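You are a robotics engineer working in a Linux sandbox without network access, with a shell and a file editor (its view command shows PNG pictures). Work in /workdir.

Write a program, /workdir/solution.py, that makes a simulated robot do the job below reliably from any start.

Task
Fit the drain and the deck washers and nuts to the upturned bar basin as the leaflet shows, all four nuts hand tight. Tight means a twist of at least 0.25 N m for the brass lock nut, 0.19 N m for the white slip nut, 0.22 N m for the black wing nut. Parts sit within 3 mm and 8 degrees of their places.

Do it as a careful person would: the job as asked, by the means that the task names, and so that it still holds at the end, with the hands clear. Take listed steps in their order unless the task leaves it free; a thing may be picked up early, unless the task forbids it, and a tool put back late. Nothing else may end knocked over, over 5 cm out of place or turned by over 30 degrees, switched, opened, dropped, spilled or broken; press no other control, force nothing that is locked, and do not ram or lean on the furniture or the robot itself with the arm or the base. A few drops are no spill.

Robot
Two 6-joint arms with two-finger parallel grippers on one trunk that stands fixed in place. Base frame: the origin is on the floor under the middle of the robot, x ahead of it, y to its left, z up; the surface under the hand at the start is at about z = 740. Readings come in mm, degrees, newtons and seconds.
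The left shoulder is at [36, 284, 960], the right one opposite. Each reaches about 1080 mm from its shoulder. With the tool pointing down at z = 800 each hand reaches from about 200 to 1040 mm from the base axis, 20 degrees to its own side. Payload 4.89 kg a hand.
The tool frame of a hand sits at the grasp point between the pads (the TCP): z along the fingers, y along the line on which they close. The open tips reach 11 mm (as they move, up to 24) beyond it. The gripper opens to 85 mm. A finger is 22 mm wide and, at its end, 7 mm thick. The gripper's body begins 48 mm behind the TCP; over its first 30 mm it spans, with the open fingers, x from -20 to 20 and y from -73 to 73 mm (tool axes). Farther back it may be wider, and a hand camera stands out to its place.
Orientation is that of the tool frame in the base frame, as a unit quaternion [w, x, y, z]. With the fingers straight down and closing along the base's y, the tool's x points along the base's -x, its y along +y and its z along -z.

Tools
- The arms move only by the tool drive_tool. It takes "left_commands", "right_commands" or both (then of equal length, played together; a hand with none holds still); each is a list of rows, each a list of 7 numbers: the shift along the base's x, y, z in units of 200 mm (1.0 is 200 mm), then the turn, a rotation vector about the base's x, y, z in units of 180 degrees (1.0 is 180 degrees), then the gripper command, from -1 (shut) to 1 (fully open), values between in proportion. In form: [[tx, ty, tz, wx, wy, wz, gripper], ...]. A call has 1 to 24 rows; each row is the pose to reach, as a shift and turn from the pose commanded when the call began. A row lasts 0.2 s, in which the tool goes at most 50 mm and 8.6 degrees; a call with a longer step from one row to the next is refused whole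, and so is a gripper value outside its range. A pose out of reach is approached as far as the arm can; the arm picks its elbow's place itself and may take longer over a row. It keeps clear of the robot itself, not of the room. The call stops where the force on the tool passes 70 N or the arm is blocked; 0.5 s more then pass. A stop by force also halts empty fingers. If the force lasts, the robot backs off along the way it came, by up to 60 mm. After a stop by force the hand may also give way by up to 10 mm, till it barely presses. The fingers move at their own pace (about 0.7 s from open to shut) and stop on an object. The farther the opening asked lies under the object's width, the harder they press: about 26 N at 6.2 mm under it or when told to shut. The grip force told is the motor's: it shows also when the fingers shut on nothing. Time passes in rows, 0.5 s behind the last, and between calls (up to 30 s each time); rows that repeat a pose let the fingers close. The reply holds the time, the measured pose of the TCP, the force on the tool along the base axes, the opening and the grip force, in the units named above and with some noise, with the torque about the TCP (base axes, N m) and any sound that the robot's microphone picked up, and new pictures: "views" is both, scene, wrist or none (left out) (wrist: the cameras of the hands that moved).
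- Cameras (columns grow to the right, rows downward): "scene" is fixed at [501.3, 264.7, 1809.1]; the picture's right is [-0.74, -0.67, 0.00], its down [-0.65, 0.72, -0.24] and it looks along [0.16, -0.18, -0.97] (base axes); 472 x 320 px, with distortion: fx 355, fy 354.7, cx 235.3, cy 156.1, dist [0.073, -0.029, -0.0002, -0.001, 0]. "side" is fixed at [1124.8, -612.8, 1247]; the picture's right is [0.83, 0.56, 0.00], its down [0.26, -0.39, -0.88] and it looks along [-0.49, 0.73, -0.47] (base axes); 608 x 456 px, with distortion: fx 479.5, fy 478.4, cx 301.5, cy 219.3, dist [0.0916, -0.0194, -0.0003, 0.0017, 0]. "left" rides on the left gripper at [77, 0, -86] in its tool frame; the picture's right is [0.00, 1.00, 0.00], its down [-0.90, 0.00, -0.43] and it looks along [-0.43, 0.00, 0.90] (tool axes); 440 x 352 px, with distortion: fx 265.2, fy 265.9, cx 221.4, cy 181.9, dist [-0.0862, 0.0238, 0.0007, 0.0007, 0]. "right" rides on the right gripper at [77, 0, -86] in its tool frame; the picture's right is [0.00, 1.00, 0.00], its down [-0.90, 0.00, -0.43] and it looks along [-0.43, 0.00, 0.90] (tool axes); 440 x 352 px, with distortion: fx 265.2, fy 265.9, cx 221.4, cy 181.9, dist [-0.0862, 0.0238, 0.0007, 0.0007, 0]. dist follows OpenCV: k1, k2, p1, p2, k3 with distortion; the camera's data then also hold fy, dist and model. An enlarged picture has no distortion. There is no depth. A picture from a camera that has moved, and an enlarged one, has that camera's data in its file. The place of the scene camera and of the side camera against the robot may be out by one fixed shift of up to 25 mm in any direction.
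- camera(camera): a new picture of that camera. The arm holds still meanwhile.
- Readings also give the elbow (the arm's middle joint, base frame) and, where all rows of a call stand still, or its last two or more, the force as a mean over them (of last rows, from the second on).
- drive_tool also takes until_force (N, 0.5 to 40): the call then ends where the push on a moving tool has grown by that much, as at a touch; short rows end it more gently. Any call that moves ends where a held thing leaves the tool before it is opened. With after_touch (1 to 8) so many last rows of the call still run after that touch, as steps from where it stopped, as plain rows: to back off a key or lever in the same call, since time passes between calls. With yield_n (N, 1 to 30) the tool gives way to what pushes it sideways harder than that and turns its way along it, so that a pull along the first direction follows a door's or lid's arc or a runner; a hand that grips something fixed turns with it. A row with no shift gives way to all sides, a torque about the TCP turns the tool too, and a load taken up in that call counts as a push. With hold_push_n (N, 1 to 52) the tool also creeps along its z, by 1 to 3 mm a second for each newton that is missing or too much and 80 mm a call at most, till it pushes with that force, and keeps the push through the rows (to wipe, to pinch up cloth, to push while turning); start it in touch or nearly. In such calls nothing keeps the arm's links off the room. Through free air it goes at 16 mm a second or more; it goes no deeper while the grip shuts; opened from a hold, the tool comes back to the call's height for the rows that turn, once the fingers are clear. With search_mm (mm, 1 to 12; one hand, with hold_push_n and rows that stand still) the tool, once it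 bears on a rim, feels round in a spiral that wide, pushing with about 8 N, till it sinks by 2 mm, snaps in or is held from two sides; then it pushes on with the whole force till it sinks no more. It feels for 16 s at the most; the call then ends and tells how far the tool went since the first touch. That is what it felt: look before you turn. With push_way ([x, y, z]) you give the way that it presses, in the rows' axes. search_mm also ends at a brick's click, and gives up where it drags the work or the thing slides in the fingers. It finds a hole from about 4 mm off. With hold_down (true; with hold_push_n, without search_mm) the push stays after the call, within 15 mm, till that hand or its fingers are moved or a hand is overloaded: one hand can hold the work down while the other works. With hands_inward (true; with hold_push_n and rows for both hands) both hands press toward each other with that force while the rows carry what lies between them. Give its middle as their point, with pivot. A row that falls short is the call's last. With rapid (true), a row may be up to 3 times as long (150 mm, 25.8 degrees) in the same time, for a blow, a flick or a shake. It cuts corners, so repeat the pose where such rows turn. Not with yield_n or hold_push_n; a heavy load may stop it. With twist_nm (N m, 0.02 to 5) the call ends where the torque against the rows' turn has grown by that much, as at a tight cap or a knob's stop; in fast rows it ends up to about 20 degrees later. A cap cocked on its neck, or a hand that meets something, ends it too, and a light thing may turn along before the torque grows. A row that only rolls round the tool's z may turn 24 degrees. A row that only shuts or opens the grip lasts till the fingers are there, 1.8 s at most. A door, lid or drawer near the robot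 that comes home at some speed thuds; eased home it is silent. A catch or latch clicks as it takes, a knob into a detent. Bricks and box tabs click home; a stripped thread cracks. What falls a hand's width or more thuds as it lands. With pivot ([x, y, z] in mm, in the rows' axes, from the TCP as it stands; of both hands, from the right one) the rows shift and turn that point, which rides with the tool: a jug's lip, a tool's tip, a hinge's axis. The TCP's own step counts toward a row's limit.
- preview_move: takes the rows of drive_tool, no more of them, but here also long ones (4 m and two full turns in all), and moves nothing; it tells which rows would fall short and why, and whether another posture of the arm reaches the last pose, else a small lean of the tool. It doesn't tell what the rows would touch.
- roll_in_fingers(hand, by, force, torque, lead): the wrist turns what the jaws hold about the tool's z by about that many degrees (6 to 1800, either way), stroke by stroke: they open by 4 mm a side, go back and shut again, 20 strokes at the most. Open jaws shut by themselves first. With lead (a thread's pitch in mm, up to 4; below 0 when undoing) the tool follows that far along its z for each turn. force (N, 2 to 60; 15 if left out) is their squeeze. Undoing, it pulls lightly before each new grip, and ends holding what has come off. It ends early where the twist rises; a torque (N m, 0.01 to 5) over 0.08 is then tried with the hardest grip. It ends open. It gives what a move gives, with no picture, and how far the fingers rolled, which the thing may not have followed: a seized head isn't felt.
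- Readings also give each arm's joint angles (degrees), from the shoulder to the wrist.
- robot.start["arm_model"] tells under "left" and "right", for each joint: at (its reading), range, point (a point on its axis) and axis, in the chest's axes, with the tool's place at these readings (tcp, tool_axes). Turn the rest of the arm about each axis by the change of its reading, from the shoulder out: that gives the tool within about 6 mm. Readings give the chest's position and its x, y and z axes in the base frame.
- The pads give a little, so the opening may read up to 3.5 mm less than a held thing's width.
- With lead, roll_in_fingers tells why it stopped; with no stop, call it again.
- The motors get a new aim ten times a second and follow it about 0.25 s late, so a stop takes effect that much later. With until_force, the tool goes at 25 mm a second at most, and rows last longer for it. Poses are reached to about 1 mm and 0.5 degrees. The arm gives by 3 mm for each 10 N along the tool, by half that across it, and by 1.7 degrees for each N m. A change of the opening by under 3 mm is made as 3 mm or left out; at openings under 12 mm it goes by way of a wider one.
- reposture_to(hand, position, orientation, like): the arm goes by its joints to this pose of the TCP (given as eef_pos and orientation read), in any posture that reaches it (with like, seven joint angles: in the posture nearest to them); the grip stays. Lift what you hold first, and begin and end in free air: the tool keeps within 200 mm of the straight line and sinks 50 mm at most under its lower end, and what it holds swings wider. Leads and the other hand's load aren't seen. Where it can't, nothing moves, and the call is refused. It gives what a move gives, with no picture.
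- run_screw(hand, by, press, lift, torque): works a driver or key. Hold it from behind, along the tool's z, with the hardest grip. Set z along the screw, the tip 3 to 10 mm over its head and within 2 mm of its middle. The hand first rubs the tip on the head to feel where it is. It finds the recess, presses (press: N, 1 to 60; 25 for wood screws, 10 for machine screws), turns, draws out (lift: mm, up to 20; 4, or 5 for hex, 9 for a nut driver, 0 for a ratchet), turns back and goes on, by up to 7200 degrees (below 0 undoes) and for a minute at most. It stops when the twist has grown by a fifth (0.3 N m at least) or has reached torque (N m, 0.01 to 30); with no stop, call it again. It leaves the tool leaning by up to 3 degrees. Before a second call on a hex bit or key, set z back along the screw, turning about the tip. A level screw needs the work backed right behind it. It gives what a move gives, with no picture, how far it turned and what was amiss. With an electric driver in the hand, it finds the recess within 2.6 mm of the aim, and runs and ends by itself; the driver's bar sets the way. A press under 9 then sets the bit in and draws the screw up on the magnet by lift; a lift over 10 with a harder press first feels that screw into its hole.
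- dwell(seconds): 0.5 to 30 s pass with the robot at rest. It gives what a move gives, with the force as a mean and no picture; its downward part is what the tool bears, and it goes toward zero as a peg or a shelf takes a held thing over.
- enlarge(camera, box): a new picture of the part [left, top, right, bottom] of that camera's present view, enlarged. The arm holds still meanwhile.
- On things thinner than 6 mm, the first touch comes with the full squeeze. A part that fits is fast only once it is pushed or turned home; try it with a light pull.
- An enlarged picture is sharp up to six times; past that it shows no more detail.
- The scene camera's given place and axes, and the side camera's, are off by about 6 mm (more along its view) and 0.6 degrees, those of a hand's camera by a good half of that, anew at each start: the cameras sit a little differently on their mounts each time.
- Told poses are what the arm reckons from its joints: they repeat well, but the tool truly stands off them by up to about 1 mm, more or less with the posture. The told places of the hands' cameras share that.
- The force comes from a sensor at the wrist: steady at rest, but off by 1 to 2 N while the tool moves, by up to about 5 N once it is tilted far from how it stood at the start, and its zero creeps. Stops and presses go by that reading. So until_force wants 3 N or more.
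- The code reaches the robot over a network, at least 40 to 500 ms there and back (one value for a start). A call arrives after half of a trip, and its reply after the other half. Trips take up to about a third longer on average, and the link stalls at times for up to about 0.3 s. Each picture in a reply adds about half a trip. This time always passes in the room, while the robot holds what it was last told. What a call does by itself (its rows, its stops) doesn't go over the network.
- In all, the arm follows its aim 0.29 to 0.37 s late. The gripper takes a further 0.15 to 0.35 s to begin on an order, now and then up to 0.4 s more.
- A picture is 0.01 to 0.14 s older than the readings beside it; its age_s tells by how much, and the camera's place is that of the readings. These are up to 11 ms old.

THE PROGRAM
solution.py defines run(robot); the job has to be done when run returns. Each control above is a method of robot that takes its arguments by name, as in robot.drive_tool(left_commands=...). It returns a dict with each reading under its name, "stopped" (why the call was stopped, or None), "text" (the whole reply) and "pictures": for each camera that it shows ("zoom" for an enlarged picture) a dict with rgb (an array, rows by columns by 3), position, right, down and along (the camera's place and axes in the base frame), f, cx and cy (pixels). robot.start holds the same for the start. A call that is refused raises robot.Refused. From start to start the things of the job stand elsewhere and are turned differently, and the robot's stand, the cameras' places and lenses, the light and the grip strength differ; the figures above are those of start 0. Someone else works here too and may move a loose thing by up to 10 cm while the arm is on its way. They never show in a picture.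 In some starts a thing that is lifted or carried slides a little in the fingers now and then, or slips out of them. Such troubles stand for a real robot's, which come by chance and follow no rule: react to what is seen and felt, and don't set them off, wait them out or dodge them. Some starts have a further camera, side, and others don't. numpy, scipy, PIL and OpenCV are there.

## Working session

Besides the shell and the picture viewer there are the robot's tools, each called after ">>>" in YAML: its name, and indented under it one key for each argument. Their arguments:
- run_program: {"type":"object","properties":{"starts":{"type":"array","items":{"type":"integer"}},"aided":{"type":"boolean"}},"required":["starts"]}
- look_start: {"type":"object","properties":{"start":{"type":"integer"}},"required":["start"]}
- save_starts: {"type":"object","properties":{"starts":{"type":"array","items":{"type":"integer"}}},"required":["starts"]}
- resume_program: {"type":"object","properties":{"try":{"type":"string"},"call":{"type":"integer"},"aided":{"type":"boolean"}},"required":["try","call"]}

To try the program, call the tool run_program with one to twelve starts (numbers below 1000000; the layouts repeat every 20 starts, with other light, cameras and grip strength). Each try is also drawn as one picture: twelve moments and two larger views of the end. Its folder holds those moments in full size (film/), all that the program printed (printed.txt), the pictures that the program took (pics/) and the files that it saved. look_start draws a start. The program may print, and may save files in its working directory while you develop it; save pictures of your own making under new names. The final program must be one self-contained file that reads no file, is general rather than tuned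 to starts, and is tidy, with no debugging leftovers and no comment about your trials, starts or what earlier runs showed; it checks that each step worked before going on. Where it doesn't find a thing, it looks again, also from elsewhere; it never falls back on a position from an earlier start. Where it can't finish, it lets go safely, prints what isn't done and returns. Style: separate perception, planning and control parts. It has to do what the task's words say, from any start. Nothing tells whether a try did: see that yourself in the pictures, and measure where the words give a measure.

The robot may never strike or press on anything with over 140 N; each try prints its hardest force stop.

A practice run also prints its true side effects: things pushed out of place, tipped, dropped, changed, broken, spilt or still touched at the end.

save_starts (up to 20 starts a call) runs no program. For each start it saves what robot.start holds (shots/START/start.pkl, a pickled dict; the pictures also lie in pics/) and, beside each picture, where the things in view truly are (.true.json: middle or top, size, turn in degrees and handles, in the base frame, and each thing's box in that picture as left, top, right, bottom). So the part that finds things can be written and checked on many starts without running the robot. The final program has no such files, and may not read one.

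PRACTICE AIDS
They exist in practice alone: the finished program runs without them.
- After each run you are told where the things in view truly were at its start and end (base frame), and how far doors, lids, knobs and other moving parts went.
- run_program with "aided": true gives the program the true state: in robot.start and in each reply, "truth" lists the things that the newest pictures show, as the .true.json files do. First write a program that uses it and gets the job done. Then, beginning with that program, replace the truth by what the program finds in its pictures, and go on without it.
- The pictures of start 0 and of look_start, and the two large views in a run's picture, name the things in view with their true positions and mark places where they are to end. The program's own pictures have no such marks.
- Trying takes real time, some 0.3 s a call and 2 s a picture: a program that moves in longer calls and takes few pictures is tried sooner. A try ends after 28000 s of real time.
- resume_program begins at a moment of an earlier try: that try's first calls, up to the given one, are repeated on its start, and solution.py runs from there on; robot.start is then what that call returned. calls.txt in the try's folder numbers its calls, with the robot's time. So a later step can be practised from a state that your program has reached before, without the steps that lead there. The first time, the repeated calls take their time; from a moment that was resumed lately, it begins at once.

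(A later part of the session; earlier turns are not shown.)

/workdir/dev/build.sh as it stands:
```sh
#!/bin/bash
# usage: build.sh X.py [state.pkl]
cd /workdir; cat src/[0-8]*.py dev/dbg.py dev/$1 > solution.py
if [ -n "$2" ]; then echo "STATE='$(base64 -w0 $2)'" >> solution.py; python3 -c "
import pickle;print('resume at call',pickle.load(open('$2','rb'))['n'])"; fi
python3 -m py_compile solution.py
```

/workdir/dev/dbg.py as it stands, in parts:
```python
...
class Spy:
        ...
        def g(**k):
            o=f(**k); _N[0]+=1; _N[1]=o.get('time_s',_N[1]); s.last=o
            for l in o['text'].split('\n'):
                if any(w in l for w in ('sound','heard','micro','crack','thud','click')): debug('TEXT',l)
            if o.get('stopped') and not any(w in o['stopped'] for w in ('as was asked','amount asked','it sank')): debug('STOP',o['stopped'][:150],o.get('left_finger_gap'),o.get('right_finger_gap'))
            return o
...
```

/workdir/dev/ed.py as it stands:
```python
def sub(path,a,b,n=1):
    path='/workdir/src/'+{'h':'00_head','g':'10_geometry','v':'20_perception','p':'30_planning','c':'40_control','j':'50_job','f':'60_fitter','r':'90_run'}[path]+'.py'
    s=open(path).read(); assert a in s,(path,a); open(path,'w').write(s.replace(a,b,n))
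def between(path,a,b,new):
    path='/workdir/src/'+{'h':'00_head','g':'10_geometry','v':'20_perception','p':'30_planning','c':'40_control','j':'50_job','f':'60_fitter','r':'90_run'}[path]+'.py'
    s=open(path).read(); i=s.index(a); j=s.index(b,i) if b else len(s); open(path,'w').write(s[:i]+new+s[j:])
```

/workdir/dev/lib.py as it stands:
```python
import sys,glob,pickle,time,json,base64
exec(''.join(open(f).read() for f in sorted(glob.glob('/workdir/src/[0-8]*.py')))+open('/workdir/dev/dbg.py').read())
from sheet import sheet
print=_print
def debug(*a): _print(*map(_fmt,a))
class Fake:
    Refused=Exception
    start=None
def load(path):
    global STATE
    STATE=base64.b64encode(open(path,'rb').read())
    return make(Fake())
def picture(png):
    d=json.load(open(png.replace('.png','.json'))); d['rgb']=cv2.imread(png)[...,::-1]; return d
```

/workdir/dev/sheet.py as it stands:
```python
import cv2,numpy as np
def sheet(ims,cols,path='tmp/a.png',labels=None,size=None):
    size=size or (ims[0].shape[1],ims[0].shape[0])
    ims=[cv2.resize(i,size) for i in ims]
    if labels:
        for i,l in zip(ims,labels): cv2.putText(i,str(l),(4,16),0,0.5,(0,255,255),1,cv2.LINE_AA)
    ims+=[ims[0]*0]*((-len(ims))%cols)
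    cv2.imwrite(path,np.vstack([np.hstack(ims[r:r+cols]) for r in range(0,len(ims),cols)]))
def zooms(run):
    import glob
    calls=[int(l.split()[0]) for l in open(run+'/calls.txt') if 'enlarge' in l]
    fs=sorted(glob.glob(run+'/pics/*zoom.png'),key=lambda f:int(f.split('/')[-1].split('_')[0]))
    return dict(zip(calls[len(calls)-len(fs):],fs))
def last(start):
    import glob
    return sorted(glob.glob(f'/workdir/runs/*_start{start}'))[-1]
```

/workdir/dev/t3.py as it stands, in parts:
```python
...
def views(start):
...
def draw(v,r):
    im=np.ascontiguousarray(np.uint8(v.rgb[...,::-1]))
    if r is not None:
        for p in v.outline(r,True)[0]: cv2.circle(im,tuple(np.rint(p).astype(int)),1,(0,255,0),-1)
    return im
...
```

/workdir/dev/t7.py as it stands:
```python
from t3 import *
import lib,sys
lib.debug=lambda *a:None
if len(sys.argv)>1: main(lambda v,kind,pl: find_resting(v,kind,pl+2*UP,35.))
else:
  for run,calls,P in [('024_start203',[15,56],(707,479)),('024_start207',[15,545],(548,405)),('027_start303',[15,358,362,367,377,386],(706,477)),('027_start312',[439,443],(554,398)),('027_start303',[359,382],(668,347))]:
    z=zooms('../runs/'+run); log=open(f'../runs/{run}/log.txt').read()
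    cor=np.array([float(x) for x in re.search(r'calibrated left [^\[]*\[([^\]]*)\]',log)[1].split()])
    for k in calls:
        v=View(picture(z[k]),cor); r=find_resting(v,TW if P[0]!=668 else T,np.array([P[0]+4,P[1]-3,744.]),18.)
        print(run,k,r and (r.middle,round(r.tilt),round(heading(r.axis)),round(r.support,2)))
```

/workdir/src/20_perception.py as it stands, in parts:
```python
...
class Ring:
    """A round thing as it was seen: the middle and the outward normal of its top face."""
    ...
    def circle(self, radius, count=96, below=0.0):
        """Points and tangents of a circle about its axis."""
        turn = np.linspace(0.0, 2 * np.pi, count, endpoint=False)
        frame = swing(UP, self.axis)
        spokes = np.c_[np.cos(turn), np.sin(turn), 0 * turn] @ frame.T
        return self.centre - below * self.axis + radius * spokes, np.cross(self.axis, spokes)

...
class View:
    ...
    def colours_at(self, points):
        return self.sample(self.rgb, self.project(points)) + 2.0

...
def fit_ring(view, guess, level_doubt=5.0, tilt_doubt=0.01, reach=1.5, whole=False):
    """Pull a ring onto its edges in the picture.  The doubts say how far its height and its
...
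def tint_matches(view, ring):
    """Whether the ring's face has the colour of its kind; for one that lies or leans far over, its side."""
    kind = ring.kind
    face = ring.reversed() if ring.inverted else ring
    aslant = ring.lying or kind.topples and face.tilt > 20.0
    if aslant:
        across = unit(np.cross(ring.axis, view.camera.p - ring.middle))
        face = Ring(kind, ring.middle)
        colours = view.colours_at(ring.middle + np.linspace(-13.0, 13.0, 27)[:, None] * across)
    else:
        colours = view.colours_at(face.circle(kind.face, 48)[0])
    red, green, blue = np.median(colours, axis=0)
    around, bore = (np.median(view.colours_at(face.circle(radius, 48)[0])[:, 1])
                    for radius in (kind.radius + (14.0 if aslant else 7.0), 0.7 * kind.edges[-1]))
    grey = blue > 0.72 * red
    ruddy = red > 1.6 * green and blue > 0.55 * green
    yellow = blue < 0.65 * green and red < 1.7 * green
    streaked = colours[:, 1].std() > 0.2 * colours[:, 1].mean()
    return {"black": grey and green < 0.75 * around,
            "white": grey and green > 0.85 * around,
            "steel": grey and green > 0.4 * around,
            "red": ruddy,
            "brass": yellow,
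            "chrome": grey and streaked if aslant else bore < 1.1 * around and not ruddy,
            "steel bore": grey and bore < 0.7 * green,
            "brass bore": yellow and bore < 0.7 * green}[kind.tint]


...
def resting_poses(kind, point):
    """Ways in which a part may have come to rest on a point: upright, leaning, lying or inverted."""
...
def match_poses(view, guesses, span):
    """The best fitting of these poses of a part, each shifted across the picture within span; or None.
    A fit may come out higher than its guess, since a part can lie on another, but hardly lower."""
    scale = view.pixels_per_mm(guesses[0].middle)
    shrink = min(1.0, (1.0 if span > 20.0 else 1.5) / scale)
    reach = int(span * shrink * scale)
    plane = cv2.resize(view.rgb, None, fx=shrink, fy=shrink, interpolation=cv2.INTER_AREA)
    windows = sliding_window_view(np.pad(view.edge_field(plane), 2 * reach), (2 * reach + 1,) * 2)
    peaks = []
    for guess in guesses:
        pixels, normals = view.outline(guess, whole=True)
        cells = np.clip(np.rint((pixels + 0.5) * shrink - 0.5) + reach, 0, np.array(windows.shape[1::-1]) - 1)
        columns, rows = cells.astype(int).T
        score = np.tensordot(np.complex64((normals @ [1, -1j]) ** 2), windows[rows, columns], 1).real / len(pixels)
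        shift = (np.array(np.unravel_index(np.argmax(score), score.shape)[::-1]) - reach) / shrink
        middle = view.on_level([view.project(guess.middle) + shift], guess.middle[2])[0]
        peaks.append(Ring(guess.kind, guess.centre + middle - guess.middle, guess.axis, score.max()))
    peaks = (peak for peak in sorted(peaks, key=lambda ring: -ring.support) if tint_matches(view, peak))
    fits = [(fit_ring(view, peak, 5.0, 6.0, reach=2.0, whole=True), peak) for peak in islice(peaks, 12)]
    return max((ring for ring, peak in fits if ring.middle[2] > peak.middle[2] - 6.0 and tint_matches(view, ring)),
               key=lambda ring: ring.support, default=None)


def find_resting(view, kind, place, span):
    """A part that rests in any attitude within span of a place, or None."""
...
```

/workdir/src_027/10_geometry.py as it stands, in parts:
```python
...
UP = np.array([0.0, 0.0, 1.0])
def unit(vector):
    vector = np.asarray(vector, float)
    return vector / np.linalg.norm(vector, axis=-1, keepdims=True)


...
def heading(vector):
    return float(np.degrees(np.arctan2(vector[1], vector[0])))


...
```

```bash
cd /workdir/dev; cat > t8.py <<'EOF'
from t3 import *
import lib
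get=views(312)
ims=[]
for k in [97,105,131,197,205,210]:
    v,pl=get(k)
    import itertools
    tm=lib.tint_matches
    lib.tint_matches=lambda *a:True
    r=find_resting(v,W,pl+2*UP,35.)
    lib.tint_matches=tm
    print(k,pl,r and (r.middle,r.tilt,heading(r.axis),r.support,tm(v,r)))
    if r:
        across = unit(np.cross(r.axis, v.camera.p - r.middle))
        print(np.median(v.colours_at(r.middle + np.linspace(-13.0, 13.0, 27)[:, None] * across),axis=0), np.median(v.colours_at(Ring(W,r.middle).circle(36,48)[0]),axis=0))
    ims.append(draw(v,r))
sheet(ims,3,path='../tmp/a.png',size=(440,352))
EOF
python3 t8.py
```

```text
resting black wing nut ([647.2 -39.3 773.1], 45.26, 171.08, 0.47)
97 [663.8 -36.2 740. ] None
resting black wing nut ([643.9 -37.  768.4], 36.62, -177.31, 0.44)
105 [657.1 -34.7 740. ] None
resting black wing nut ([645.8 -38.6 776.3], 35.24, 168.07, 0.47)
131 [654. -23. 748.] None
resting black wing nut ([644.7 -39.9 765.8], 69.00, 176.09, 0.44)
197 [654. -27. 740.] None
resting black wing nut ([644.5 -37.8 767.7], 28.60, 179.46, 0.42)
205 [660.9 -25.3 740. ] None
resting black wing nut ([623.9 -37.5 764.2], 38.95, -2.69, 0.49)
210 [649.9 -39.2 740. ] None
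```

```bash
cd /workdir/dev; cat > t8.py <<'EOF'
from t3 import *
import lib
get=views(312)
ims=[]
for k in [97,105,131,197,205,210]:
    v,pl=get(k)
    r=match_poses(v,resting_poses(W,pl+2*UP),35.)
    f=fit_ring(v,r,5.,6.,reach=2.) if r else None
    print(k,pl,r and (r.middle,r.tilt,heading(r.axis),r.support),f and (f.middle,f.tilt,heading(f.axis),f.support))
    v.rgb=255*(v.rgb/255)**0.6
    ims.append(draw(v,r))
sheet(ims,3,path='../tmp/a.png',size=(440,352))
EOF
python3 t8.py
```

```text
97 [663.8 -36.2 740. ] (array([647.6, -39.6, 765.1]), 67.74908691948048, 172.89318854266313, 0.359375) (array([647.4, -39.7, 766.6]), 67.67175599966993, 172.90532454436936, 0.3645833333333333)
105 [657.1 -34.7 740. ] (array([646.8, -36.9, 761.9]), 43.764661989331614, -176.226008982182, 0.3958333333333333) (array([646. , -39.3, 764.1]), 41.784951921192445, 174.61997547905415, 0.9791666666666666)
131 [654. -23. 748.] (array([645.8, -39.3, 769.2]), 63.71968937050696, 174.7595969573092, 0.4166666666666667) (array([645.6, -39.9, 769.8]), 61.80508542525977, 177.952147452394, 0.40625)
197 [654. -27. 740.] (array([647.6, -40.1, 763.9]), 69.86751468056002, 175.02142689417667, 0.4114583333333333) (array([647.6, -40.1, 763.8]), 69.85976336069812, 175.05240527296434, 0.40625)
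205 [660.9 -25.3 740. ] (array([647.6, -39.5, 762.9]), 66.80200464391778, 175.72714096751173, 0.4166666666666667) (array([647.6, -39.5, 762.9]), 66.92173171663357, 175.61253030719686, 0.4010416666666667)
210 [649.9 -39.2 740. ] (array([647.1, -39.5, 769.8]), 53.26647164218642, 169.4047314469174, 0.3958333333333333) (array([646.8, -40. , 762.8]), 51.38344373505179, 167.42657883214346, 0.421875)
```

View /workdir/tmp/a.png

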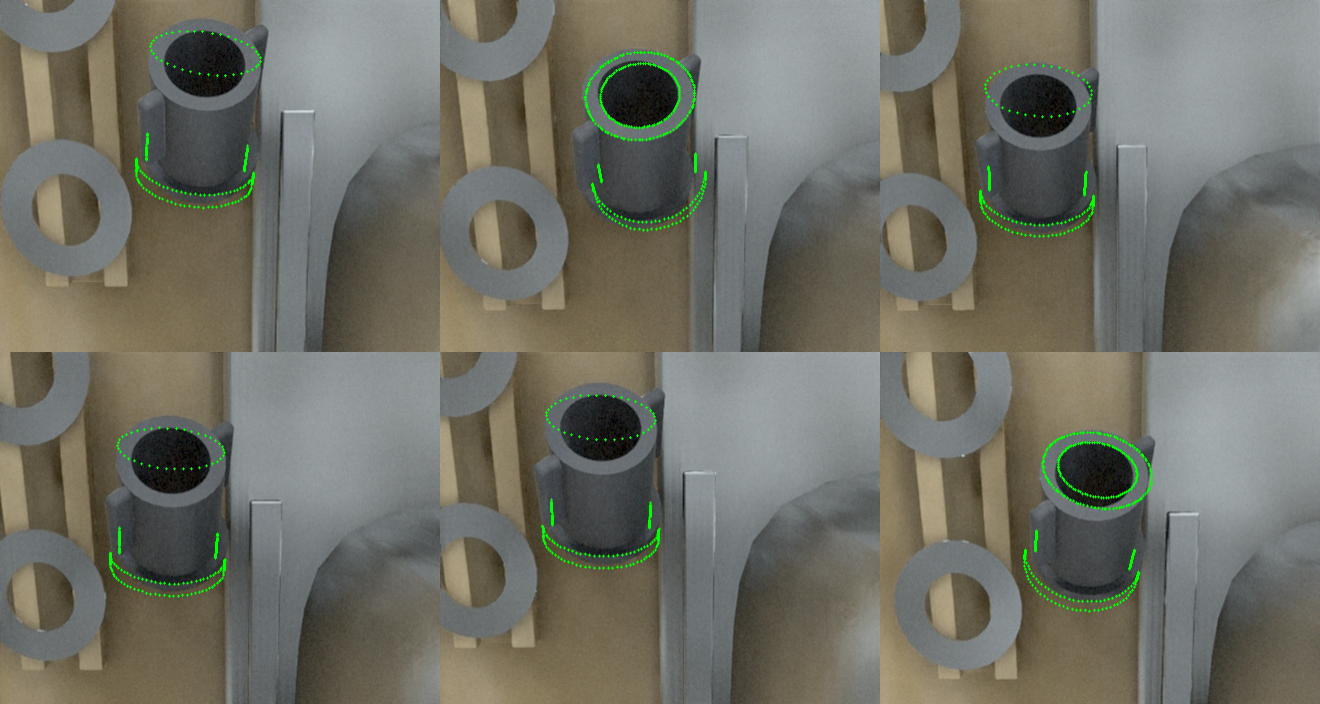

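```bash
cd /workdir/dev; cat > t8.py <<'EOF'
from t3 import *
import lib
get=views(312)
for k in [97,131,210]:
    v,pl=get(k)
    tm=lib.tint_matches; fr=lib.fit_ring
    def spy(view,r):
        ok=tm(view,r)
        if spy.n<10: print('  peak',r.middle,round(r.tilt),round(heading(r.axis)),round(float(r.support),2),ok)
        spy.n+=1
        return ok
    def spyf(view,g,*a,**kw):
        r=fr(view,g,*a,**kw); print('    fit',round(g.tilt),round(heading(g.axis)),g.middle,'->',r.middle,round(r.tilt),round(heading(r.axis)),round(r.support,2),tm(view,r)); return r
    spy.n=0
    lib.tint_matches=spy; lib.fit_ring=spyf
    print(k); r=match_poses(v,resting_poses(W,pl+2*UP),35.)
    lib.tint_matches=tm; lib.fit_ring=fr
EOF
python3 t8.py
```

```text
97
  peak [645.6 -41.3 767.3] 52 167 0.75 True
    fit 52 167 [645.6 -41.3 767.3] -> [645.9 -41.4 767.1] 50 163 0.32 True
  peak [643.3 -42.1 767.3] 39 164 0.71 False
  peak [646.4 -36.9 767.3] 52 -176 0.7 True
    fit 52 -176 [646.4 -36.9 767.3] -> [646.  -36.9 761.8] 49 -174 0.33 True
  peak [643.3 -37.8 767.3] 39 -175 0.67 False
  peak [644.1 -43.  767.3] 52 150 0.58 True
    fit 52 150 [644.1 -43.  767.3] -> [643.6 -42.6 767.4] 49 153 0.22 False
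  peak [647.9 -39.6 765.2] 69 176 0.56 True
    fit 69 176 [647.9 -39.6 765.2] -> [647.6 -39.6 765.1] 68 173 0.36 True
  peak [647.9 -37.9 765.2] 69 167 0.55 True
    fit 69 167 [647.9 -37.9 765.2] -> [647.6 -38.8 761.2] 66 170 0.3 True
  peak [646.3 -41.4 765.2] 69 -167 0.54 True
    fit 69 -167 [646.3 -41.4 765.2] -> [646.  -41.5 760.5] 66 -168 0.18 True
  peak [647.1 -39.6 765.2] 69 -176 0.52 True
    fit 69 -176 [647.1 -39.6 765.2] -> [647.2 -40.5 758.3] 67 -172 0.31 True
  peak [642.4 -36.9 766.1] 26 180 0.52 False
    fit 69 -159 [647.1 -42.3 765.2] -> [646.5 -42.8 760. ] 64 -155 0.32 True
    fit 69 159 [644.7 -42.2 765.2] -> [644.2 -41.9 765. ] 66 158 0.3 True
    fit 69 -4 [644.7 -36.9 765.2] -> [644.3 -37.1 762. ] 62 -6 0.3 False
    fit 26 -30 [647.2 -40.5 766.1] -> [647.  -40.6 764.9] 26 -31 0.19 True
    fit 26 0 [648.  -37.  766.1] -> [647.9 -36.7 765.7] 24 -5 0.3 True
131
  peak [647.1 -42.6 775.3] 52 167 0.76 True
    fit 52 167 [647.1 -42.6 775.3] -> [646.7 -42.1 774.9] 48 165 0.3 True
  peak [643.8 -42.5 775.3] 39 164 0.74 False
  peak [646.3 -38.1 775.3] 52 -176 0.71 True
    fit 52 -176 [646.3 -38.1 775.3] -> [646.8 -38.  772. ] 52 -177 0.33 True
  peak [644.7 -38.1 775.3] 39 -175 0.7 False
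  peak [625.5 -38.2 774.1] 26 0 0.68 False
  peak [643.  -39.  774.1] 26 180 0.6 False
  peak [646.3 -38.3 773.2] 69 176 0.57 True
    fit 69 176 [646.3 -38.3 773.2] -> [645.8 -39.3 769.2] 64 175 0.42 True
  peak [643.9 -34.5 775.3] 39 -154 0.55 False
  peak [646.3 -40.  774.1] 26 30 0.54 True
    fit 26 30 [646.3 -40.  774.1] -> [646.5 -39.6 778.6] 26 35 0.35 True
  peak [626.3 -34.8 774.1] 26 -30 0.53 True
    fit 26 -30 [626.3 -34.8 774.1] -> [623.4 -36.7 771.8] 33 -8 0.37 False
    fit 69 4 [646.3 -37.4 773.2] -> [646.3 -37.4 775.2] 72 5 0.31 True
    fit 69 167 [645.4 -41.8 773.2] -> [645.5 -41.6 773.3] 67 167 0.3 True
    fit 52 150 [645.5 -43.5 775.3] -> [645.1 -43.  776.9] 51 148 0.18 True
    fit 52 -159 [647.2 -35.5 775.3] -> [646.6 -35.9 779.3] 49 -161 0.26 True
    fit 26 150 [638.1 -42.3 774.1] -> [639.1 -42.2 773.7] 29 149 0.29 True
    fit 69 -159 [644.6 -40.9 773.2] -> [645.  -40.5 773.3] 72 -157 0.32 False
    fit 69 -4 [646.3 -37.4 773.2] -> [646.7 -37.  768.8] 67 -3 0.24 True
210
  peak [644.8 -41.  767.3] 39 164 0.75 False
  peak [647.3 -40.1 767.3] 52 167 0.7 True
    fit 52 167 [647.3 -40.1 767.3] -> [647.1 -39.5 769.8] 53 169 0.4 True
  peak [644.8 -36.5 767.3] 39 -175 0.67 False
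  peak [626.1 -38.1 766.1] 26 0 0.66 True
    fit 26 0 [626.1 -38.1 766.1] -> [625.6 -38.1 763.6] 25 5 0.37 False
  peak [647.3 -37.4 767.3] 52 -176 0.66 True
    fit 52 -176 [647.3 -37.4 767.3] -> [646.8 -37.1 760.9] 51 -173 0.39 True
  peak [623.1 -38.9 767.3] 39 -5 0.61 False
  peak [647.3 -40.1 765.2] 69 176 0.61 True
    fit 69 176 [647.3 -40.1 765.2] -> [647.8 -39.7 762.9] 71 173 0.31 True
  peak [622.4 -42.4 767.3] 39 16 0.58 False
  peak [647.3 -38.3 765.2] 69 167 0.57 True
    fit 69 167 [647.3 -38.3 765.2] -> [648.3 -38.8 757.8] 68 171 0.31 True
  peak [643.1 -39.1 766.1] 26 180 0.55 False
    fit 26 30 [647.3 -40.1 766.1] -> [647.6 -40.6 760.6] 30 25 0.28 True
    fit 26 -30 [627.7 -34.6 766.1] -> [624.3 -35.6 765.8] 34 -15 0.27 True
    fit 69 -176 [647.3 -41.9 765.2] -> [648.1 -42.3 764.8] 71 -174 0.23 True
    fit 69 159 [646.5 -41.  765.2] -> [646.3 -41.  766.7] 68 159 0.26 True
    fit 0 0 [639.5 -38.2 760. ] -> [639.9 -38.3 763.6] 2 88 0.2 True
    fit 82 172 [646.4 -39.2 762.2] -> [646.5 -39.4 759.2] 80 173 0.33 True
    fit 82 180 [646.4 -41.  762.2] -> [646.3 -40.1 761.3] 80 177 0.29 True
```

```bash
cd /workdir/dev; cat > /tmp/e2.py <<'EOF'
import sys; sys.path.insert(0,'/workdir/dev')
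from ed import *
sub('v','''"black": grey and green < 0.75 * around,''','''"black": grey and green < (0.95 if aslant and not ring.lying else 0.75) * around,''')
sub('v','''    return max((ring for ring, peak in fits if''','''    fits = [(fit_ring(view, ring, 5.0, 6.0, reach=2.0, whole=True), peak) for ring, peak in fits[:4]] + fits
    return max((ring for ring, peak in fits if''')
EOF
python3 /tmp/e2.py; python3 t7.py a; python3 t7.py
```

```text
303 137 black wing nut (903.5, 335.5, 757) 95 -89 -> None 2.0
312 97 black wing nut (646, -40, 765) 42 180 -> None 1.6
312 105 black wing nut (646, -40, 765) 42 180 -> None 1.7
312 131 black wing nut (646, -40, 765) 42 180 -> None 1.4
312 197 black wing nut (646, -40, 765) 42 180 -> (array([645.6, -40.7, 762. ]), 41, 170, 0.56) 1.5
312 205 black wing nut (646, -40, 765) 42 180 -> None 1.3
312 210 black wing nut (646, -40, 765) 42 180 -> None 1.1
310 436 chrome tailpiece (667, -183, 773) 90 173 -> (array([ 667.4, -184.5,  780.2]), 112, 173, 0.41) 1.7
0.73 0.79 0.82 0.67 0.81 0.73 0.80 0.81 0.81 0.73 0.72 0.71 0.65 0.81 0.77 0.81 0.72 0.62 0.62 0.72 0.68 0.85 0.76 0.83 0.69 0.82 0.67 0.79 0.79 0.74 0.48 0.47 0.52 0.53 0.55 0.55 0.51 0.50 0.49 0.49 0.53 0.56 0.49 0.41 0.47 0.45 0.44 0.56 0.51 0.93 0.49 0.52 0.48 0.44 0.86 0.89 0.90 0.91 0.7
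024_start203 15 (array([707.9, 478. , 754.8]), 30, -148, 0.86)
024_start203 56 (array([707.4, 478.5, 754. ]), 30, -149, 0.85)
024_start207 15 (array([546.3, 404.7, 752.4]), 25, 179, 0.93)
024_start207 545 (array([547.1, 403.8, 752.3]), 25, -180, 0.97)
027_start303 15 (array([706.8, 477.7, 753.9]), 29, -149, 0.87)
027_start303 358 (array([706.3, 477.8, 754.1]), 29, -149, 0.93)
027_start303 362 (array([706.4, 477.7, 754.7]), 29, -149, 0.91)
027_start303 367 (array([706.5, 477.5, 754.7]), 29, -149, 0.9)
027_start303 377 (array([708.2, 474.7, 754.7]), 29, -143, 0.94)
027_start303 386 (array([708.6, 474.5, 754.6]), 29, -142, 0.92)
027_start312 439 (array([554.7, 398.6, 753.5]), 25, -171, 0.96)
027_start312 443 (array([554.5, 398.3, 753.5]), 23, -173, 0.95)
027_start303 359 None
027_start303 382 None
```

```bash
cd /workdir/dev; cat > /tmp/e2.py <<'EOF'
import sys; sys.path.insert(0,'/workdir/dev')
from ed import *
sub('v','''    fits = [(fit_ring(view, ring, 5.0, 6.0, reach=2.0, whole=True), peak) for ring, peak in fits[:4]] + fits
''','''    fits += [(fit_ring(view, fit_ring(view, peak, 5.0, 10.0, reach=2.5), 5.0, 6.0, reach=1.0, whole=True), peak)
             for _, peak in fits[:4] if not peak.lying]
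''')
EOF
python3 /tmp/e2.py; python3 t7.py a; python3 t7.py
```

```text
303 137 black wing nut (903.5, 335.5, 757) 95 -89 -> None 1.8
312 131 black wing nut (646, -40, 765) 42 180 -> None 2.1
310 436 chrome tailpiece (667, -183, 773) 90 173 -> (array([ 667.4, -184.5,  780.2]), 112, 173, 0.41) 2.9
0.73 0.79 0.71 0.67 0.81 0.73 0.80 0.81 0.81 0.73 0.71 0.71 0.64 0.81 0.77 0.81 0.72 0.62 0.61 0.72 0.68 0.85 0.76 0.83 0.68 0.79 0.84 0.82 0.80 0.86 0.82 0.67 0.79 0.79 0.76 0.48 0.46 0.52 0.54 0.55 0.55 0.51 0.50 0.49 0.49 0.51 0.52 0.52 0.41 0.47 0.45 0.44 0.52 0.50 0.92 0.49 0.52 0.48 0.44 0.88 0.90 0.93 0.91 1.1
024_start203 15 (array([707.8, 478. , 755. ]), 30, -148, 0.86)
024_start203 56 (array([707.4, 478.5, 753.9]), 30, -149, 0.86)
024_start207 15 (array([546.3, 404.7, 752.4]), 25, 179, 0.93)
024_start207 545 (array([547.1, 403.8, 752.3]), 25, -180, 0.97)
027_start303 15 (array([706.9, 477.7, 753.8]), 29, -149, 0.88)
027_start303 358 (array([706.3, 477.8, 754.1]), 29, -149, 0.93)
027_start303 362 (array([706.4, 477.7, 754.7]), 29, -149, 0.91)
027_start303 367 (array([706.6, 477.5, 754.7]), 29, -149, 0.91)
027_start303 377 (array([708.2, 474.7, 754.7]), 29, -143, 0.94)
027_start303 386 (array([708.6, 474.5, 754.5]), 29, -142, 0.91)
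027_start312 439 (array([554.7, 398.6, 753.6]), 25, -171, 0.95)
027_start312 443 (array([554.5, 398.3, 753.5]), 23, -173, 0.94)
027_start303 359 None
027_start303 382 None
```

```bash
cd /workdir/dev; sed -i 's/islice(peaks, 12)/islice(peaks, 18)/' ../src/20_perception.py; python3 t7.py a; (cat drop.py; echo 'PLAN=lambda rng:[(2,2),(8,2),(rng.choice([0,5]),1),(rng.choice([6,7,9]),1)]') > tmp_run.py; ./build.sh tmp_run.py
```

```text
303 137 black wing nut (903.5, 335.5, 757) 95 -89 -> None 2.3
312 131 black wing nut (646, -40, 765) 42 180 -> None 2.7
310 436 chrome tailpiece (667, -183, 773) 90 173 -> (array([ 667.4, -184.5,  780.2]), 112, 173, 0.41) 3.2
0.73 0.79 0.71 0.67 0.81 0.73 0.80 0.81 0.81 0.73 0.71 0.71 0.64 0.81 0.77 0.81 0.72 0.62 0.61 0.72 0.68 0.85 0.76 0.83 0.68 0.79 0.84 0.82 0.80 0.86 0.82 0.67 0.79 0.79 0.76 0.48 0.47 0.52 0.54 0.55 0.55 0.51 0.50 0.49 0.49 0.51 0.52 0.52 0.41 0.47 0.45 0.46 0.52 0.50 0.92 0.49 0.52 0.48 0.44 0.88 0.90 0.93 0.91 1.4
```

```bash
cd /workdir/dev; sed -i 's/islice(peaks, 18)/islice(peaks, 12)/' ../src/20_perception.py; cat > t8.py <<'EOF'
from t3 import *
import lib
get=views(303)
for k in [137]:
    v,pl=get(k)
    tm=lib.tint_matches; fr=lib.fit_ring
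    def spy(view,r):
        ok=tm(view,r)
        if spy.n<6: print('  peak',r.middle,round(r.tilt),round(heading(r.axis)),round(float(r.support),2),ok)
        spy.n+=1
        return ok
    def spyf(view,g,*a,**kw):
        r=fr(view,g,*a,**kw); 
        if r.support>0.4: print('    fit',round(g.tilt),round(heading(g.axis)),g.middle,'->',r.middle,round(r.tilt),round(heading(r.axis)),round(r.support,2),tm(view,r))
        return r
    spy.n=0
    lib.tint_matches=spy; lib.fit_ring=spyf
    print(k); r=find_resting(v,W,pl+2*UP,35.)
    lib.tint_matches=tm; lib.fit_ring=fr
EOF
python3 t8.py
```

```text
137
  peak [915.7 331.8 765.2] 69 -4 0.45 True
  peak [951.9 296.6 765.2] 69 -81 0.43 False
  peak [915.1 331.4 767.3] 39 -5 0.42 True
  peak [956.8 300.  765.2] 69 -73 0.42 False
  peak [927.6 334.7 758.6] 95 0 0.41 False
  peak [949.3 305.7 762.2] 82 180 0.41 False
resting black wing nut ([948.3 316.3 765. ], 66.88, 106.30, 0.35)
```

```bash
cd /workdir/dev; ./build.sh tmp_run.py
```

```text
(no output)
```

>>> run_program:
  starts: [303,305,307,309,312,314,315,317]
  aided: true

```text
start 303: the program ran to its end; ended at 703 s after 330 calls; force stops 0; side effects: none; picture: runs/032_start303/film.png
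truly, at the start (base frame, mm): upturned bar basin middle [718.0, 96.0, 822.0], turned 98.0 degrees; black drain gasket middle [600.0, 360.0, 754.0], turned -90.0 degrees; red friction ring middle [690.0, 360.0, 753.0], turned -90.0 degrees; white tailpiece washer middle [707.0, 479.0, 754.0], turned -107.0 degrees; chrome tailpiece middle [645.0, -323.0, 790.0], turned -93.0 degrees; steel deck washer middle [608.0, -130.0, 753.0], turned -90.0 degrees; steel deck washer middle [676.0, -130.0, 753.0], turned -90.0 degrees; brass lock nut middle [738.0, 498.0, 746.0], turned 69.0 degrees; white slip nut middle [723.0, -210.0, 748.0], turned -66.0 degrees; black wing nut middle [856.0, 351.0, 758.0], turned 167.0 degrees; black wing nut middle [897.0, -234.0, 758.0], turned 120.0 degrees
truly, at the end (base frame, mm): upturned bar basin middle [718.0, 96.0, 822.0], turned 98.0 degrees; black drain gasket middle [600.0, 360.0, 754.0], turned -90.0 degrees; red friction ring middle [692.0, 360.0, 753.0], turned -149.0 degrees; white tailpiece washer middle [651.0, 445.0, 746.0], turned -19.0 degrees; chrome tailpiece middle [650.0, -320.0, 790.0], turned -101.0 degrees; steel deck washer middle [608.0, -130.0, 753.0], turned -90.0 degrees; steel deck washer middle [676.0, -130.0, 753.0], turned -90.0 degrees; brass lock nut middle [738.0, 498.0, 746.0], turned 69.0 degrees; white slip nut middle [723.0, -210.0, 748.0], turned -66.0 degrees; black wing nut middle [861.0, 416.0, 758.0], turned -178.0 degrees; black wing nut middle [897.0, -234.0, 758.0], turned 120.0 degrees
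[330] 2:++ 8:++ 5:+ 7:+

start 305: the program ran to its end; ended at 3060 s after 1139 calls; force stops 0; side effects: barsink tail on the floor; picture: runs/032_start305/film.png
truly, at the start (base frame, mm): upturned bar basin middle [788.0, -61.0, 822.0], turned -91.0 degrees; black drain gasket middle [641.0, 215.0, 754.0], turned -89.0 degrees; red friction ring middle [736.0, 210.0, 753.0], turned -95.0 degrees; white tailpiece washer middle [562.0, 59.0, 746.0], turned -98.0 degrees; chrome tailpiece middle [560.0, -282.0, 790.0], turned -164.0 degrees; steel deck washer middle [658.0, -280.0, 753.0], turned -90.0 degrees; steel deck washer middle [729.0, -276.0, 753.0], turned -91.0 degrees; brass lock nut middle [709.0, 294.0, 746.0], turned -102.0 degrees; white slip nut middle [678.0, -513.0, 748.0], turned -92.0 degrees; black wing nut middle [900.0, 161.0, 758.0], turned -158.0 degrees; black wing nut middle [809.0, -458.0, 758.0], turned 80.0 degrees
truly, at the end (base frame, mm): upturned bar basin middle [788.0, -61.0, 822.0], turned -91.0 degrees; black drain gasket middle [641.0, 215.0, 754.0], turned -89.0 degrees; red friction ring middle [735.0, 211.0, 753.0], turned -95.0 degrees; white tailpiece washer middle [562.0, 59.0, 746.0], turned -98.0 degrees; chrome tailpiece middle [601.0, -337.0, 20.0], turned 64.0 degrees; steel deck washer middle [664.0, -172.0, 749.0], turned -73.0 degrees; steel deck washer middle [729.0, -276.0, 753.0], turned -91.0 degrees; brass lock nut middle [696.0, 310.0, 746.0], turned -99.0 degrees; white slip nut middle [678.0, -513.0, 748.0], turned -92.0 degrees; black wing nut middle [650.0, 445.0, 758.0], turned -179.0 degrees; black wing nut middle [809.0, -458.0, 758.0], turned 80.0 degrees
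[1139] 2:++ 8:- 0:- 6:+

start 307: the program ran to its end; ended at 880 s after 406 calls; force stops 0; side effects: barsink locknut was dropped, not set down; barsink tail was dropped, not set down; picture: runs/032_start307/film.png
truly, at the start (base frame, mm): upturned bar basin middle [695.0, 160.0, 822.0], turned -90.0 degrees; black drain gasket middle [600.0, 410.0, 754.0], turned -90.0 degrees; red friction ring middle [690.0, 410.0, 753.0], turned -90.0 degrees; white tailpiece washer middle [548.0, 405.0, 753.0], turned -76.0 degrees; chrome tailpiece middle [813.0, -256.0, 790.0], turned 61.0 degrees; steel deck washer middle [608.0, -80.0, 753.0], turned -90.0 degrees; steel deck washer middle [671.0, -79.0, 753.0], turned -95.0 degrees; brass lock nut middle [720.0, 533.0, 746.0], turned 102.0 degrees; white slip nut middle [911.0, -108.0, 748.0], turned 68.0 degrees; black wing nut middle [751.0, 357.0, 758.0], turned 84.0 degrees; black wing nut middle [790.0, -78.0, 758.0], turned 147.0 degrees
truly, at the end (base frame, mm): upturned bar basin middle [695.0, 160.0, 822.0], turned -90.0 degrees; black drain gasket middle [600.0, 410.0, 754.0], turned -90.0 degrees; red friction ring middle [690.0, 410.0, 753.0], turned 139.0 degrees; white tailpiece washer middle [548.0, 405.0, 753.0], turned -76.0 degrees; chrome tailpiece middle [651.0, -380.0, 790.0], turned -34.0 degrees; steel deck washer middle [608.0, -80.0, 753.0], turned -90.0 degrees; steel deck washer middle [671.0, -79.0, 753.0], turned -95.0 degrees; brass lock nut middle [650.0, 535.0, 746.0], turned 97.0 degrees; white slip nut middle [911.0, -108.0, 748.0], turned 68.0 degrees; black wing nut middle [650.0, 640.0, 758.0], turned -174.0 degrees; black wing nut middle [790.0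, -78.0, 758.0], turned 147.0 degrees
[406] 2:++ 8:++ 5:+ 6:+

start 309: the program ran to its end; ended at 1087 s after 435 calls; force stops 0; side effects: none; picture: runs/032_start309/film.png
truly, at the start (base frame, mm): upturned bar basin middle [681.0, 90.0, 822.0], turned -175.0 degrees; black drain gasket middle [600.0, 360.0, 754.0], turned -90.0 degrees; red friction ring middle [740.0, 360.0, 753.0], turned -88.0 degrees; white tailpiece washer middle [528.0, 323.0, 746.0], turned -104.0 degrees; chrome tailpiece middle [848.0, -157.0, 790.0], turned 27.0 degrees; steel deck washer middle [611.0, -128.0, 753.0], turned -88.0 degrees; steel deck washer middle [676.0, -130.0, 753.0], turned -90.0 degrees; brass lock nut middle [659.0, 534.0, 746.0], turned 88.0 degrees; white slip nut middle [805.0, -293.0, 748.0], turned -48.0 degrees; black wing nut middle [804.0, 463.0, 758.0], turned -90.0 degrees; black wing nut middle [664.0, -254.0, 758.0], turned -10.0 degrees
truly, at the end (base frame, mm): upturned bar basin middle [681.0, 90.0, 822.0], turned -175.0 degrees; black drain gasket middle [600.0, 360.0, 754.0], turned -90.0 degrees; red friction ring middle [741.0, 360.0, 753.0], turned -87.0 degrees; white tailpiece washer middle [589.0, 460.0, 746.0], turned -111.0 degrees; chrome tailpiece middle [815.0, -170.0, 790.0], turned 109.0 degrees; steel deck washer middle [611.0, -128.0, 753.0], turned -88.0 degrees; steel deck washer middle [676.0, -130.0, 753.0], turned -90.0 degrees; brass lock nut middle [659.0, 534.0, 746.0], turned 88.0 degrees; white slip nut middle [805.0, -293.0, 748.0], turned -48.0 degrees; black wing nut middle [769.0, 520.0, 758.0], turned 177.0 degrees; black wing nut middle [664.0, -254.0, 758.0], turned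 -10.0 degrees
[435] 2:++ 8:++ 5:+ 7:+

start 312: the program ran to its end; ended at 948 s after 420 calls; force stops 0; side effects: none; picture: runs/032_start312/film.png
truly, at the start (base frame, mm): upturned bar basin middle [705.0, 137.0, 822.0], turned -90.0 degrees; black drain gasket middle [600.0, 410.0, 754.0], turned -90.0 degrees; red friction ring middle [752.0, 413.0, 753.0], turned -93.0 degrees; white tailpiece washer middle [554.0, 398.0, 752.0], turned -69.0 degrees; chrome tailpiece middle [624.0, -250.0, 790.0], turned 48.0 degrees; steel deck washer middle [609.0, -84.0, 753.0], turned -89.0 degrees; steel deck washer middle [676.0, -80.0, 753.0], turned -90.0 degrees; brass lock nut middle [692.0, 496.0, 746.0], turned -14.0 degrees; white slip nut middle [883.0, -261.0, 748.0], turned 67.0 degrees; black wing nut middle [501.0, 490.0, 758.0], turned -28.0 degrees; black wing nut middle [842.0, -85.0, 758.0], turned 86.0 degrees
truly, at the end (base frame, mm): upturned bar basin middle [705.0, 137.0, 822.0], turned -90.0 degrees; black drain gasket middle [608.0, 411.0, 754.0], turned -88.0 degrees; red friction ring middle [752.0, 413.0, 753.0], turned -93.0 degrees; white tailpiece washer middle [651.0, 580.0, 746.0], turned -4.0 degrees; chrome tailpiece middle [650.0, -381.0, 790.0], turned 124.0 degrees; steel deck washer middle [609.0, -84.0, 753.0], turned -5.0 degrees; steel deck washer middle [676.0, -80.0, 753.0], turned -90.0 degrees; brass lock nut middle [692.0, 496.0, 746.0], turned -14.0 degrees; white slip nut middle [883.0, -261.0, 748.0], turned 67.0 degrees; black wing nut middle [574.0, 505.0, 758.0], turned 170.0 degrees; black wing nut middle [842.0, -85.0, 758.0], turned 86.0 degrees
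[420] 2:++ 8:++ 0:+ 7:+

start 314: the program ran to its end; ended at 989 s after 429 calls; force stops 0; side effects: none; picture: runs/032_start314/film.png
truly, at the start (base frame, mm): upturned bar basin middle [805.0, -59.0, 822.0], turned -96.0 degrees; black drain gasket middle [647.0, 207.0, 754.0], turned -93.0 degrees; red friction ring middle [766.0, 210.0, 753.0], turned -97.0 degrees; white tailpiece washer middle [914.0, 199.0, 746.0], turned -12.0 degrees; chrome tailpiece middle [842.0, -372.0, 790.0], turned -20.0 degrees; steel deck washer middle [655.0, -275.0, 753.0], turned -90.0 degrees; steel deck washer middle [725.0, -277.0, 753.0], turned -90.0 degrees; brass lock nut middle [556.0, 198.0, 746.0], turned -12.0 degrees; white slip nut middle [796.0, -528.0, 748.0], turned -158.0 degrees; black wing nut middle [721.0, 421.0, 758.0], turned -21.0 degrees; black wing nut middle [883.0, -284.0, 758.0], turned -5.0 degrees
truly, at the end (base frame, mm): upturned bar basin middle [805.0, -59.0, 822.0], turned -96.0 degrees; black drain gasket middle [647.0, 207.0, 754.0], turned -93.0 degrees; red friction ring middle [766.0, 210.0, 753.0], turned -97.0 degrees; white tailpiece washer middle [914.0, 199.0, 746.0], turned -12.0 degrees; chrome tailpiece middle [649.0, -484.0, 790.0], turned 90.0 degrees; steel deck washer middle [663.0, -216.0, 746.0], turned -80.0 degrees; steel deck washer middle [724.0, -276.0, 753.0], turned -89.0 degrees; brass lock nut middle [556.0, 198.0, 746.0], turned -12.0 degrees; white slip nut middle [725.0, -544.0, 748.0], turned -153.0 degrees; black wing nut middle [721.0, 421.0, 758.0], turned -21.0 degrees; black wing nut middle [650.0, -364.0, 758.0], turned -179.0 degrees
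[429] 2:++ 8:++ 0:+ 9:+

start 315: the program ran to its end; ended at 1590 s after 708 calls; force stops 0; side effects: barsink hat on the floor; picture: runs/032_start315/film.png
truly, at the start (base frame, mm): upturned bar basin middle [680.0, 102.0, 822.0], turned -90.0 degrees; black drain gasket middle [591.0, 362.0, 754.0], turned -86.0 degrees; red friction ring middle [668.0, 361.0, 753.0], turned -89.0 degrees; white tailpiece washer middle [497.0, 315.0, 746.0], turned -117.0 degrees; chrome tailpiece middle [872.0, -107.0, 790.0], turned 51.0 degrees; steel deck washer middle [608.0, -130.0, 753.0], turned -90.0 degrees; steel deck washer middle [676.0, -130.0, 753.0], turned -90.0 degrees; brass lock nut middle [536.0, 567.0, 746.0], turned 86.0 degrees; white slip nut middle [784.0, -266.0, 748.0], turned 15.0 degrees; black wing nut middle [867.0, 372.0, 758.0], turned -66.0 degrees; black wing nut middle [632.0, -268.0, 758.0], turned -119.0 degrees
truly, at the end (base frame, mm): 
[708] 2:- 8:++ 5:+ 7:-

start 317: the program ran to its end; ended at 909 s after 391 calls; force stops 0; side effects: none; picture: runs/032_start317/film.png
truly, at the start (base frame, mm): upturned bar basin middle [674.0, 43.0, 822.0], turned -86.0 degrees; black drain gasket middle [600.0, 310.0, 754.0], turned -90.0 degrees; red friction ring middle [697.0, 310.0, 753.0], turned -90.0 degrees; white tailpiece washer middle [915.0, 389.0, 746.0], turned -11.0 degrees; chrome tailpiece middle [626.0, -345.0, 790.0], turned 55.0 degrees; steel deck washer middle [608.0, -180.0, 753.0], turned -90.0 degrees; steel deck washer middle [676.0, -180.0, 753.0], turned -90.0 degrees; brass lock nut middle [681.0, 508.0, 746.0], turned 78.0 degrees; white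 slip nut middle [914.0, -246.0, 748.0], turned -147.0 degrees; black wing nut middle [697.0, 431.0, 758.0], turned -52.0 degrees; black wing nut middle [502.0, -187.0, 758.0], turned 139.0 degrees
truly, at the end (base frame, mm): upturned bar basin middle [674.0, 43.0, 822.0], turned -86.0 degrees; black drain gasket middle [600.0, 310.0, 754.0], turned -90.0 degrees; red friction ring middle [699.0, 310.0, 753.0], turned 14.0 degrees; white tailpiece washer middle [831.0, 385.0, 746.0], turned -27.0 degrees; chrome tailpiece middle [680.0, -350.0, 790.0], turned 101.0 degrees; steel deck washer middle [608.0, -180.0, 753.0], turned -90.0 degrees; steel deck washer middle [676.0, -180.0, 753.0], turned -90.0 degrees; brass lock nut middle [681.0, 508.0, 746.0], turned 78.0 degrees; white slip nut middle [914.0, -246.0, 748.0], turned -147.0 degrees; black wing nut middle [697.0, 431.0, 758.0], turned -52.0 degrees; black wing nut middle [575.0, -275.0, 758.0], turned 167.0 degrees; leaflet middle [1033.0, 76.0, 873.0], turned -85.0 degrees
[391] 2:++ 8:++ 5:+ 7:+
```

```bash
cd /workdir/runs; grep -v "resting\|confirm\|hover\| down \|held " 032_start305/log.txt | cut -c1-260 | awk 'NR>3' | head -90
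```

```text
[121 279s] TRUTH dropped black wing nut row 6 (([770. 158. 757.], 95), ([ 809. -458.  758.], 0))
[167 381s] inspect [769.8 156.9 740. ] left
[172 392s] inspect [770.3 158.3 740. ] left
[172 392s] aside black wing nut [770.  158.  756.7] 94.75 174.56 left Grasp(yaw=-5.437107032345693, pitch=45.0, opening=58.0, shallow=8.0, cost=13.054707245699927)
[184 431s] put [650. 385. 758.] 0 2.8 p [663.3 384.7 772.7] yaw 0.19 F [1.2 0.2 1.9] T (-0.03, -0.08, 0.01) gap 30.40 stopped in row 10 (left hand): the force on the tool changed by as much as was asked; the commanded pose now l
[201 476s] RESULT black wing nut True
[202 481s] TEXT heard: thud
[205 486s] TRUTH dropped black wing nut row 3 (([710. 448. 758.], 180), ([ 809. -458.  758.], 0))
[211 496s] inspect [713.6 450.1 740. ] left
[216 517s] inspect [710.5 448.  740. ] left
[216 517s] aside black wing nut [709.8 448.7 757.8] 176.96 56.09 left Grasp(yaw=np.float64(0.0), pitch=45.0, opening=58.0, shallow=0.0, cost=np.float64(-6.5))
[228 559s] put [650. 445. 758.] 90 0.3 p [659.9 444.7 768.9] yaw -1.14 F [ 0.9 -0.2  2. ] T (-0.03, -0.05, -0.02) gap 41.90 stopped in row 12 (left hand): the force on the tool changed by as much as was asked; the commanded pose now l
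[235 574s] inspect [650. 445. 740.] left
[235 574s] aside black wing nut [649.9 448.4 755.9] 94.87 179.52 left Grasp(yaw=-0.4763579178317059, pitch=45.0, opening=58.0, shallow=0.0, cost=-6.2622439919161685)
[247 612s] put [650. 445. 758.] 0 0.5 p [661.6 444.9 770.9] yaw 0.01 F [1.4 0.  1.8] T (-0.04, 0.02, 0.01) gap 43.20 stopped in row 12 (left hand): the force on the tool changed by as much as was asked; the commanded pose now l
[263 653s] RESULT black wing nut True
[267 667s] put [650. 445. 758.] 0 0.3 p [649.9 444.8 784.1] yaw 0.11 F [ 0.9 -0.8  0.1] T (0.11, 0.14, 0.01) gap 30.00 stopped in row 12 (left hand): the force on the tool changed by as much as was asked; the commanded pose now l
[282 698s] TEXT heard: thud, thud
[283 700s] TEXT heard: thud
[285 703s] TRUTH dropped chrome tailpiece row 5 (([ 601. -337.   20.], 91))
[334 812s] inspect [ 479.6 -319.5  740. ] right
[336 818s] inspect [ 479.6 -319.5  740. ] right
[340 828s] inspect [ 476.  -110.8  740. ] right
[342 834s] inspect [ 476.  -110.8  740. ] right
[361 881s] inspect [489.8 196.1 740. ] left
[363 887s] inspect [489.8 196.1 740. ] left
[365 893s] inspect [481.6 292.4 740. ] left
[367 899s] inspect [481.6 292.4 740. ] left
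[435 1070s] inspect [ 476.2 -114.7  740. ] right
[437 1076s] inspect [ 476.2 -114.7  740. ] right
[440 1085s] inspect [483.9  41.5 740. ] left
[442 1091s] inspect [483.9  41.5 740. ] left
[453 1114s] inspect [ 478.2 -342.2  740. ] right
[455 1120s] inspect [ 478.2 -342.2  740. ] right
[461 1134s] inspect [489.8 168.  740. ] left
[463 1139s] inspect [489.8 168.  740. ] left
[478 1178s] inspect [902.9  60.1 868. ] left
[478 1178s] ends 0.38
[482 1187s] inspect [915.7  40.3 868. ] left
[484 1191s] inspect [915.7  40.3 868. ] left
[484 1191s] TROUBLE no way was found to take the chrome tailpiece
[484 1191s] STATE trouble484
[489 1223s] inspect [903.8  36.4 868. ] left
[489 1223s] ends 0.43
[489 1223s] aside chrome tailpiece [914.8  37.7 911.9] 114.18 -61.32 left Grasp(yaw=-61.316019092473724, pitch=22.0, opening=52.0, shallow=0.0, cost=26.721933651541235)
[497 1241s] TROUBLE the fingers missed the chrome tailpiece
[497 1241s] STATE trouble497
[503 1272s] inspect [859.3 -78.4 868. ] right
[505 1278s] inspect [859.3 -78.4 868. ] right
[507 1286s] inspect [912.2 -97.9 868. ] right
[507 1286s] ends 0.95
[509 1291s] inspect [912.2 -97.9 868. ] right
[509 1291s] ends 0.64
[525 1336s] inspect [904.7  62.5 868. ] left
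[525 1336s] ends 0.35
[529 1344s] inspect [917.2  41.  868. ] left
[531 1348s] inspect [917.2  41.  868. ] left
[531 1348s] ends 1.65
[535 1358s] inspect [1098.5  213.1  740. ] left
[595 1522s] inspect [ 477.2 -104.6  740. ] right
[597 1528s] inspect [ 477.2 -104.6  740. ] right
[600 1538s] inspect [481.   33.2 740. ] left
[602 1544s] inspect [481.   33.2 740. ] left
[615 1572s] inspect [ 479.  -319.6  740. ] right
[617 1577s] inspect [ 479.  -319.6  740. ] right
[638 1631s] inspect [857.9 -77.2 868. ] right
[640 1636s] inspect [857.9 -77.2 868. ] right
[646 1658s] inspect [858.5 -78.4 868. ] right
[648 1663s] inspect [858.5 -78.4 868. ] right
[656 1685s] inspect [987.7  93.5 740. ] left
[731 1870s] inspect [481.9  81.7 740. ] left
[733 1876s] inspect [481.9  81.7 740. ] left
[736 1886s] inspect [ 476.6 -113.5  740. ] right
[738 1892s] inspect [ 476.6 -113.5  740. ] right
[740 1897s] inspect [481.7 -21.8 740. ] right
[742 1902s] inspect [481.7 -21.8 740. ] right
[748 1916s] inspect [447.1 244.2 740. ] left
[750 1921s] inspect [447.1 244.2 740. ] left
[750 1921s] ends 1.23
[754 1931s] inspect [471.4 272.4 740. ] left
[756 1937s] inspect [471.4 272.4 740. ] left
[792 2021s] inspect [489.2 160.9 740. ] left
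[794 2027s] inspect [489.2 160.9 740. ] left
[801 2047s] inspect [ 475.8 -118.1  740. ] right
[803 2052s] inspect [ 475.8 -118.1  740. ] right
[806 2061s] inspect [481.7  43.1 740. ] left
[808 2067s] inspect [481.7  43.1 740. ] left
[831 2131s] inspect [ 479.  -323.9  740. ] right
[833 2137s] inspect [ 479.  -323.9  740. ] right
[835 2142s] inspect [ 481.9 -486.3  740. ] right
```

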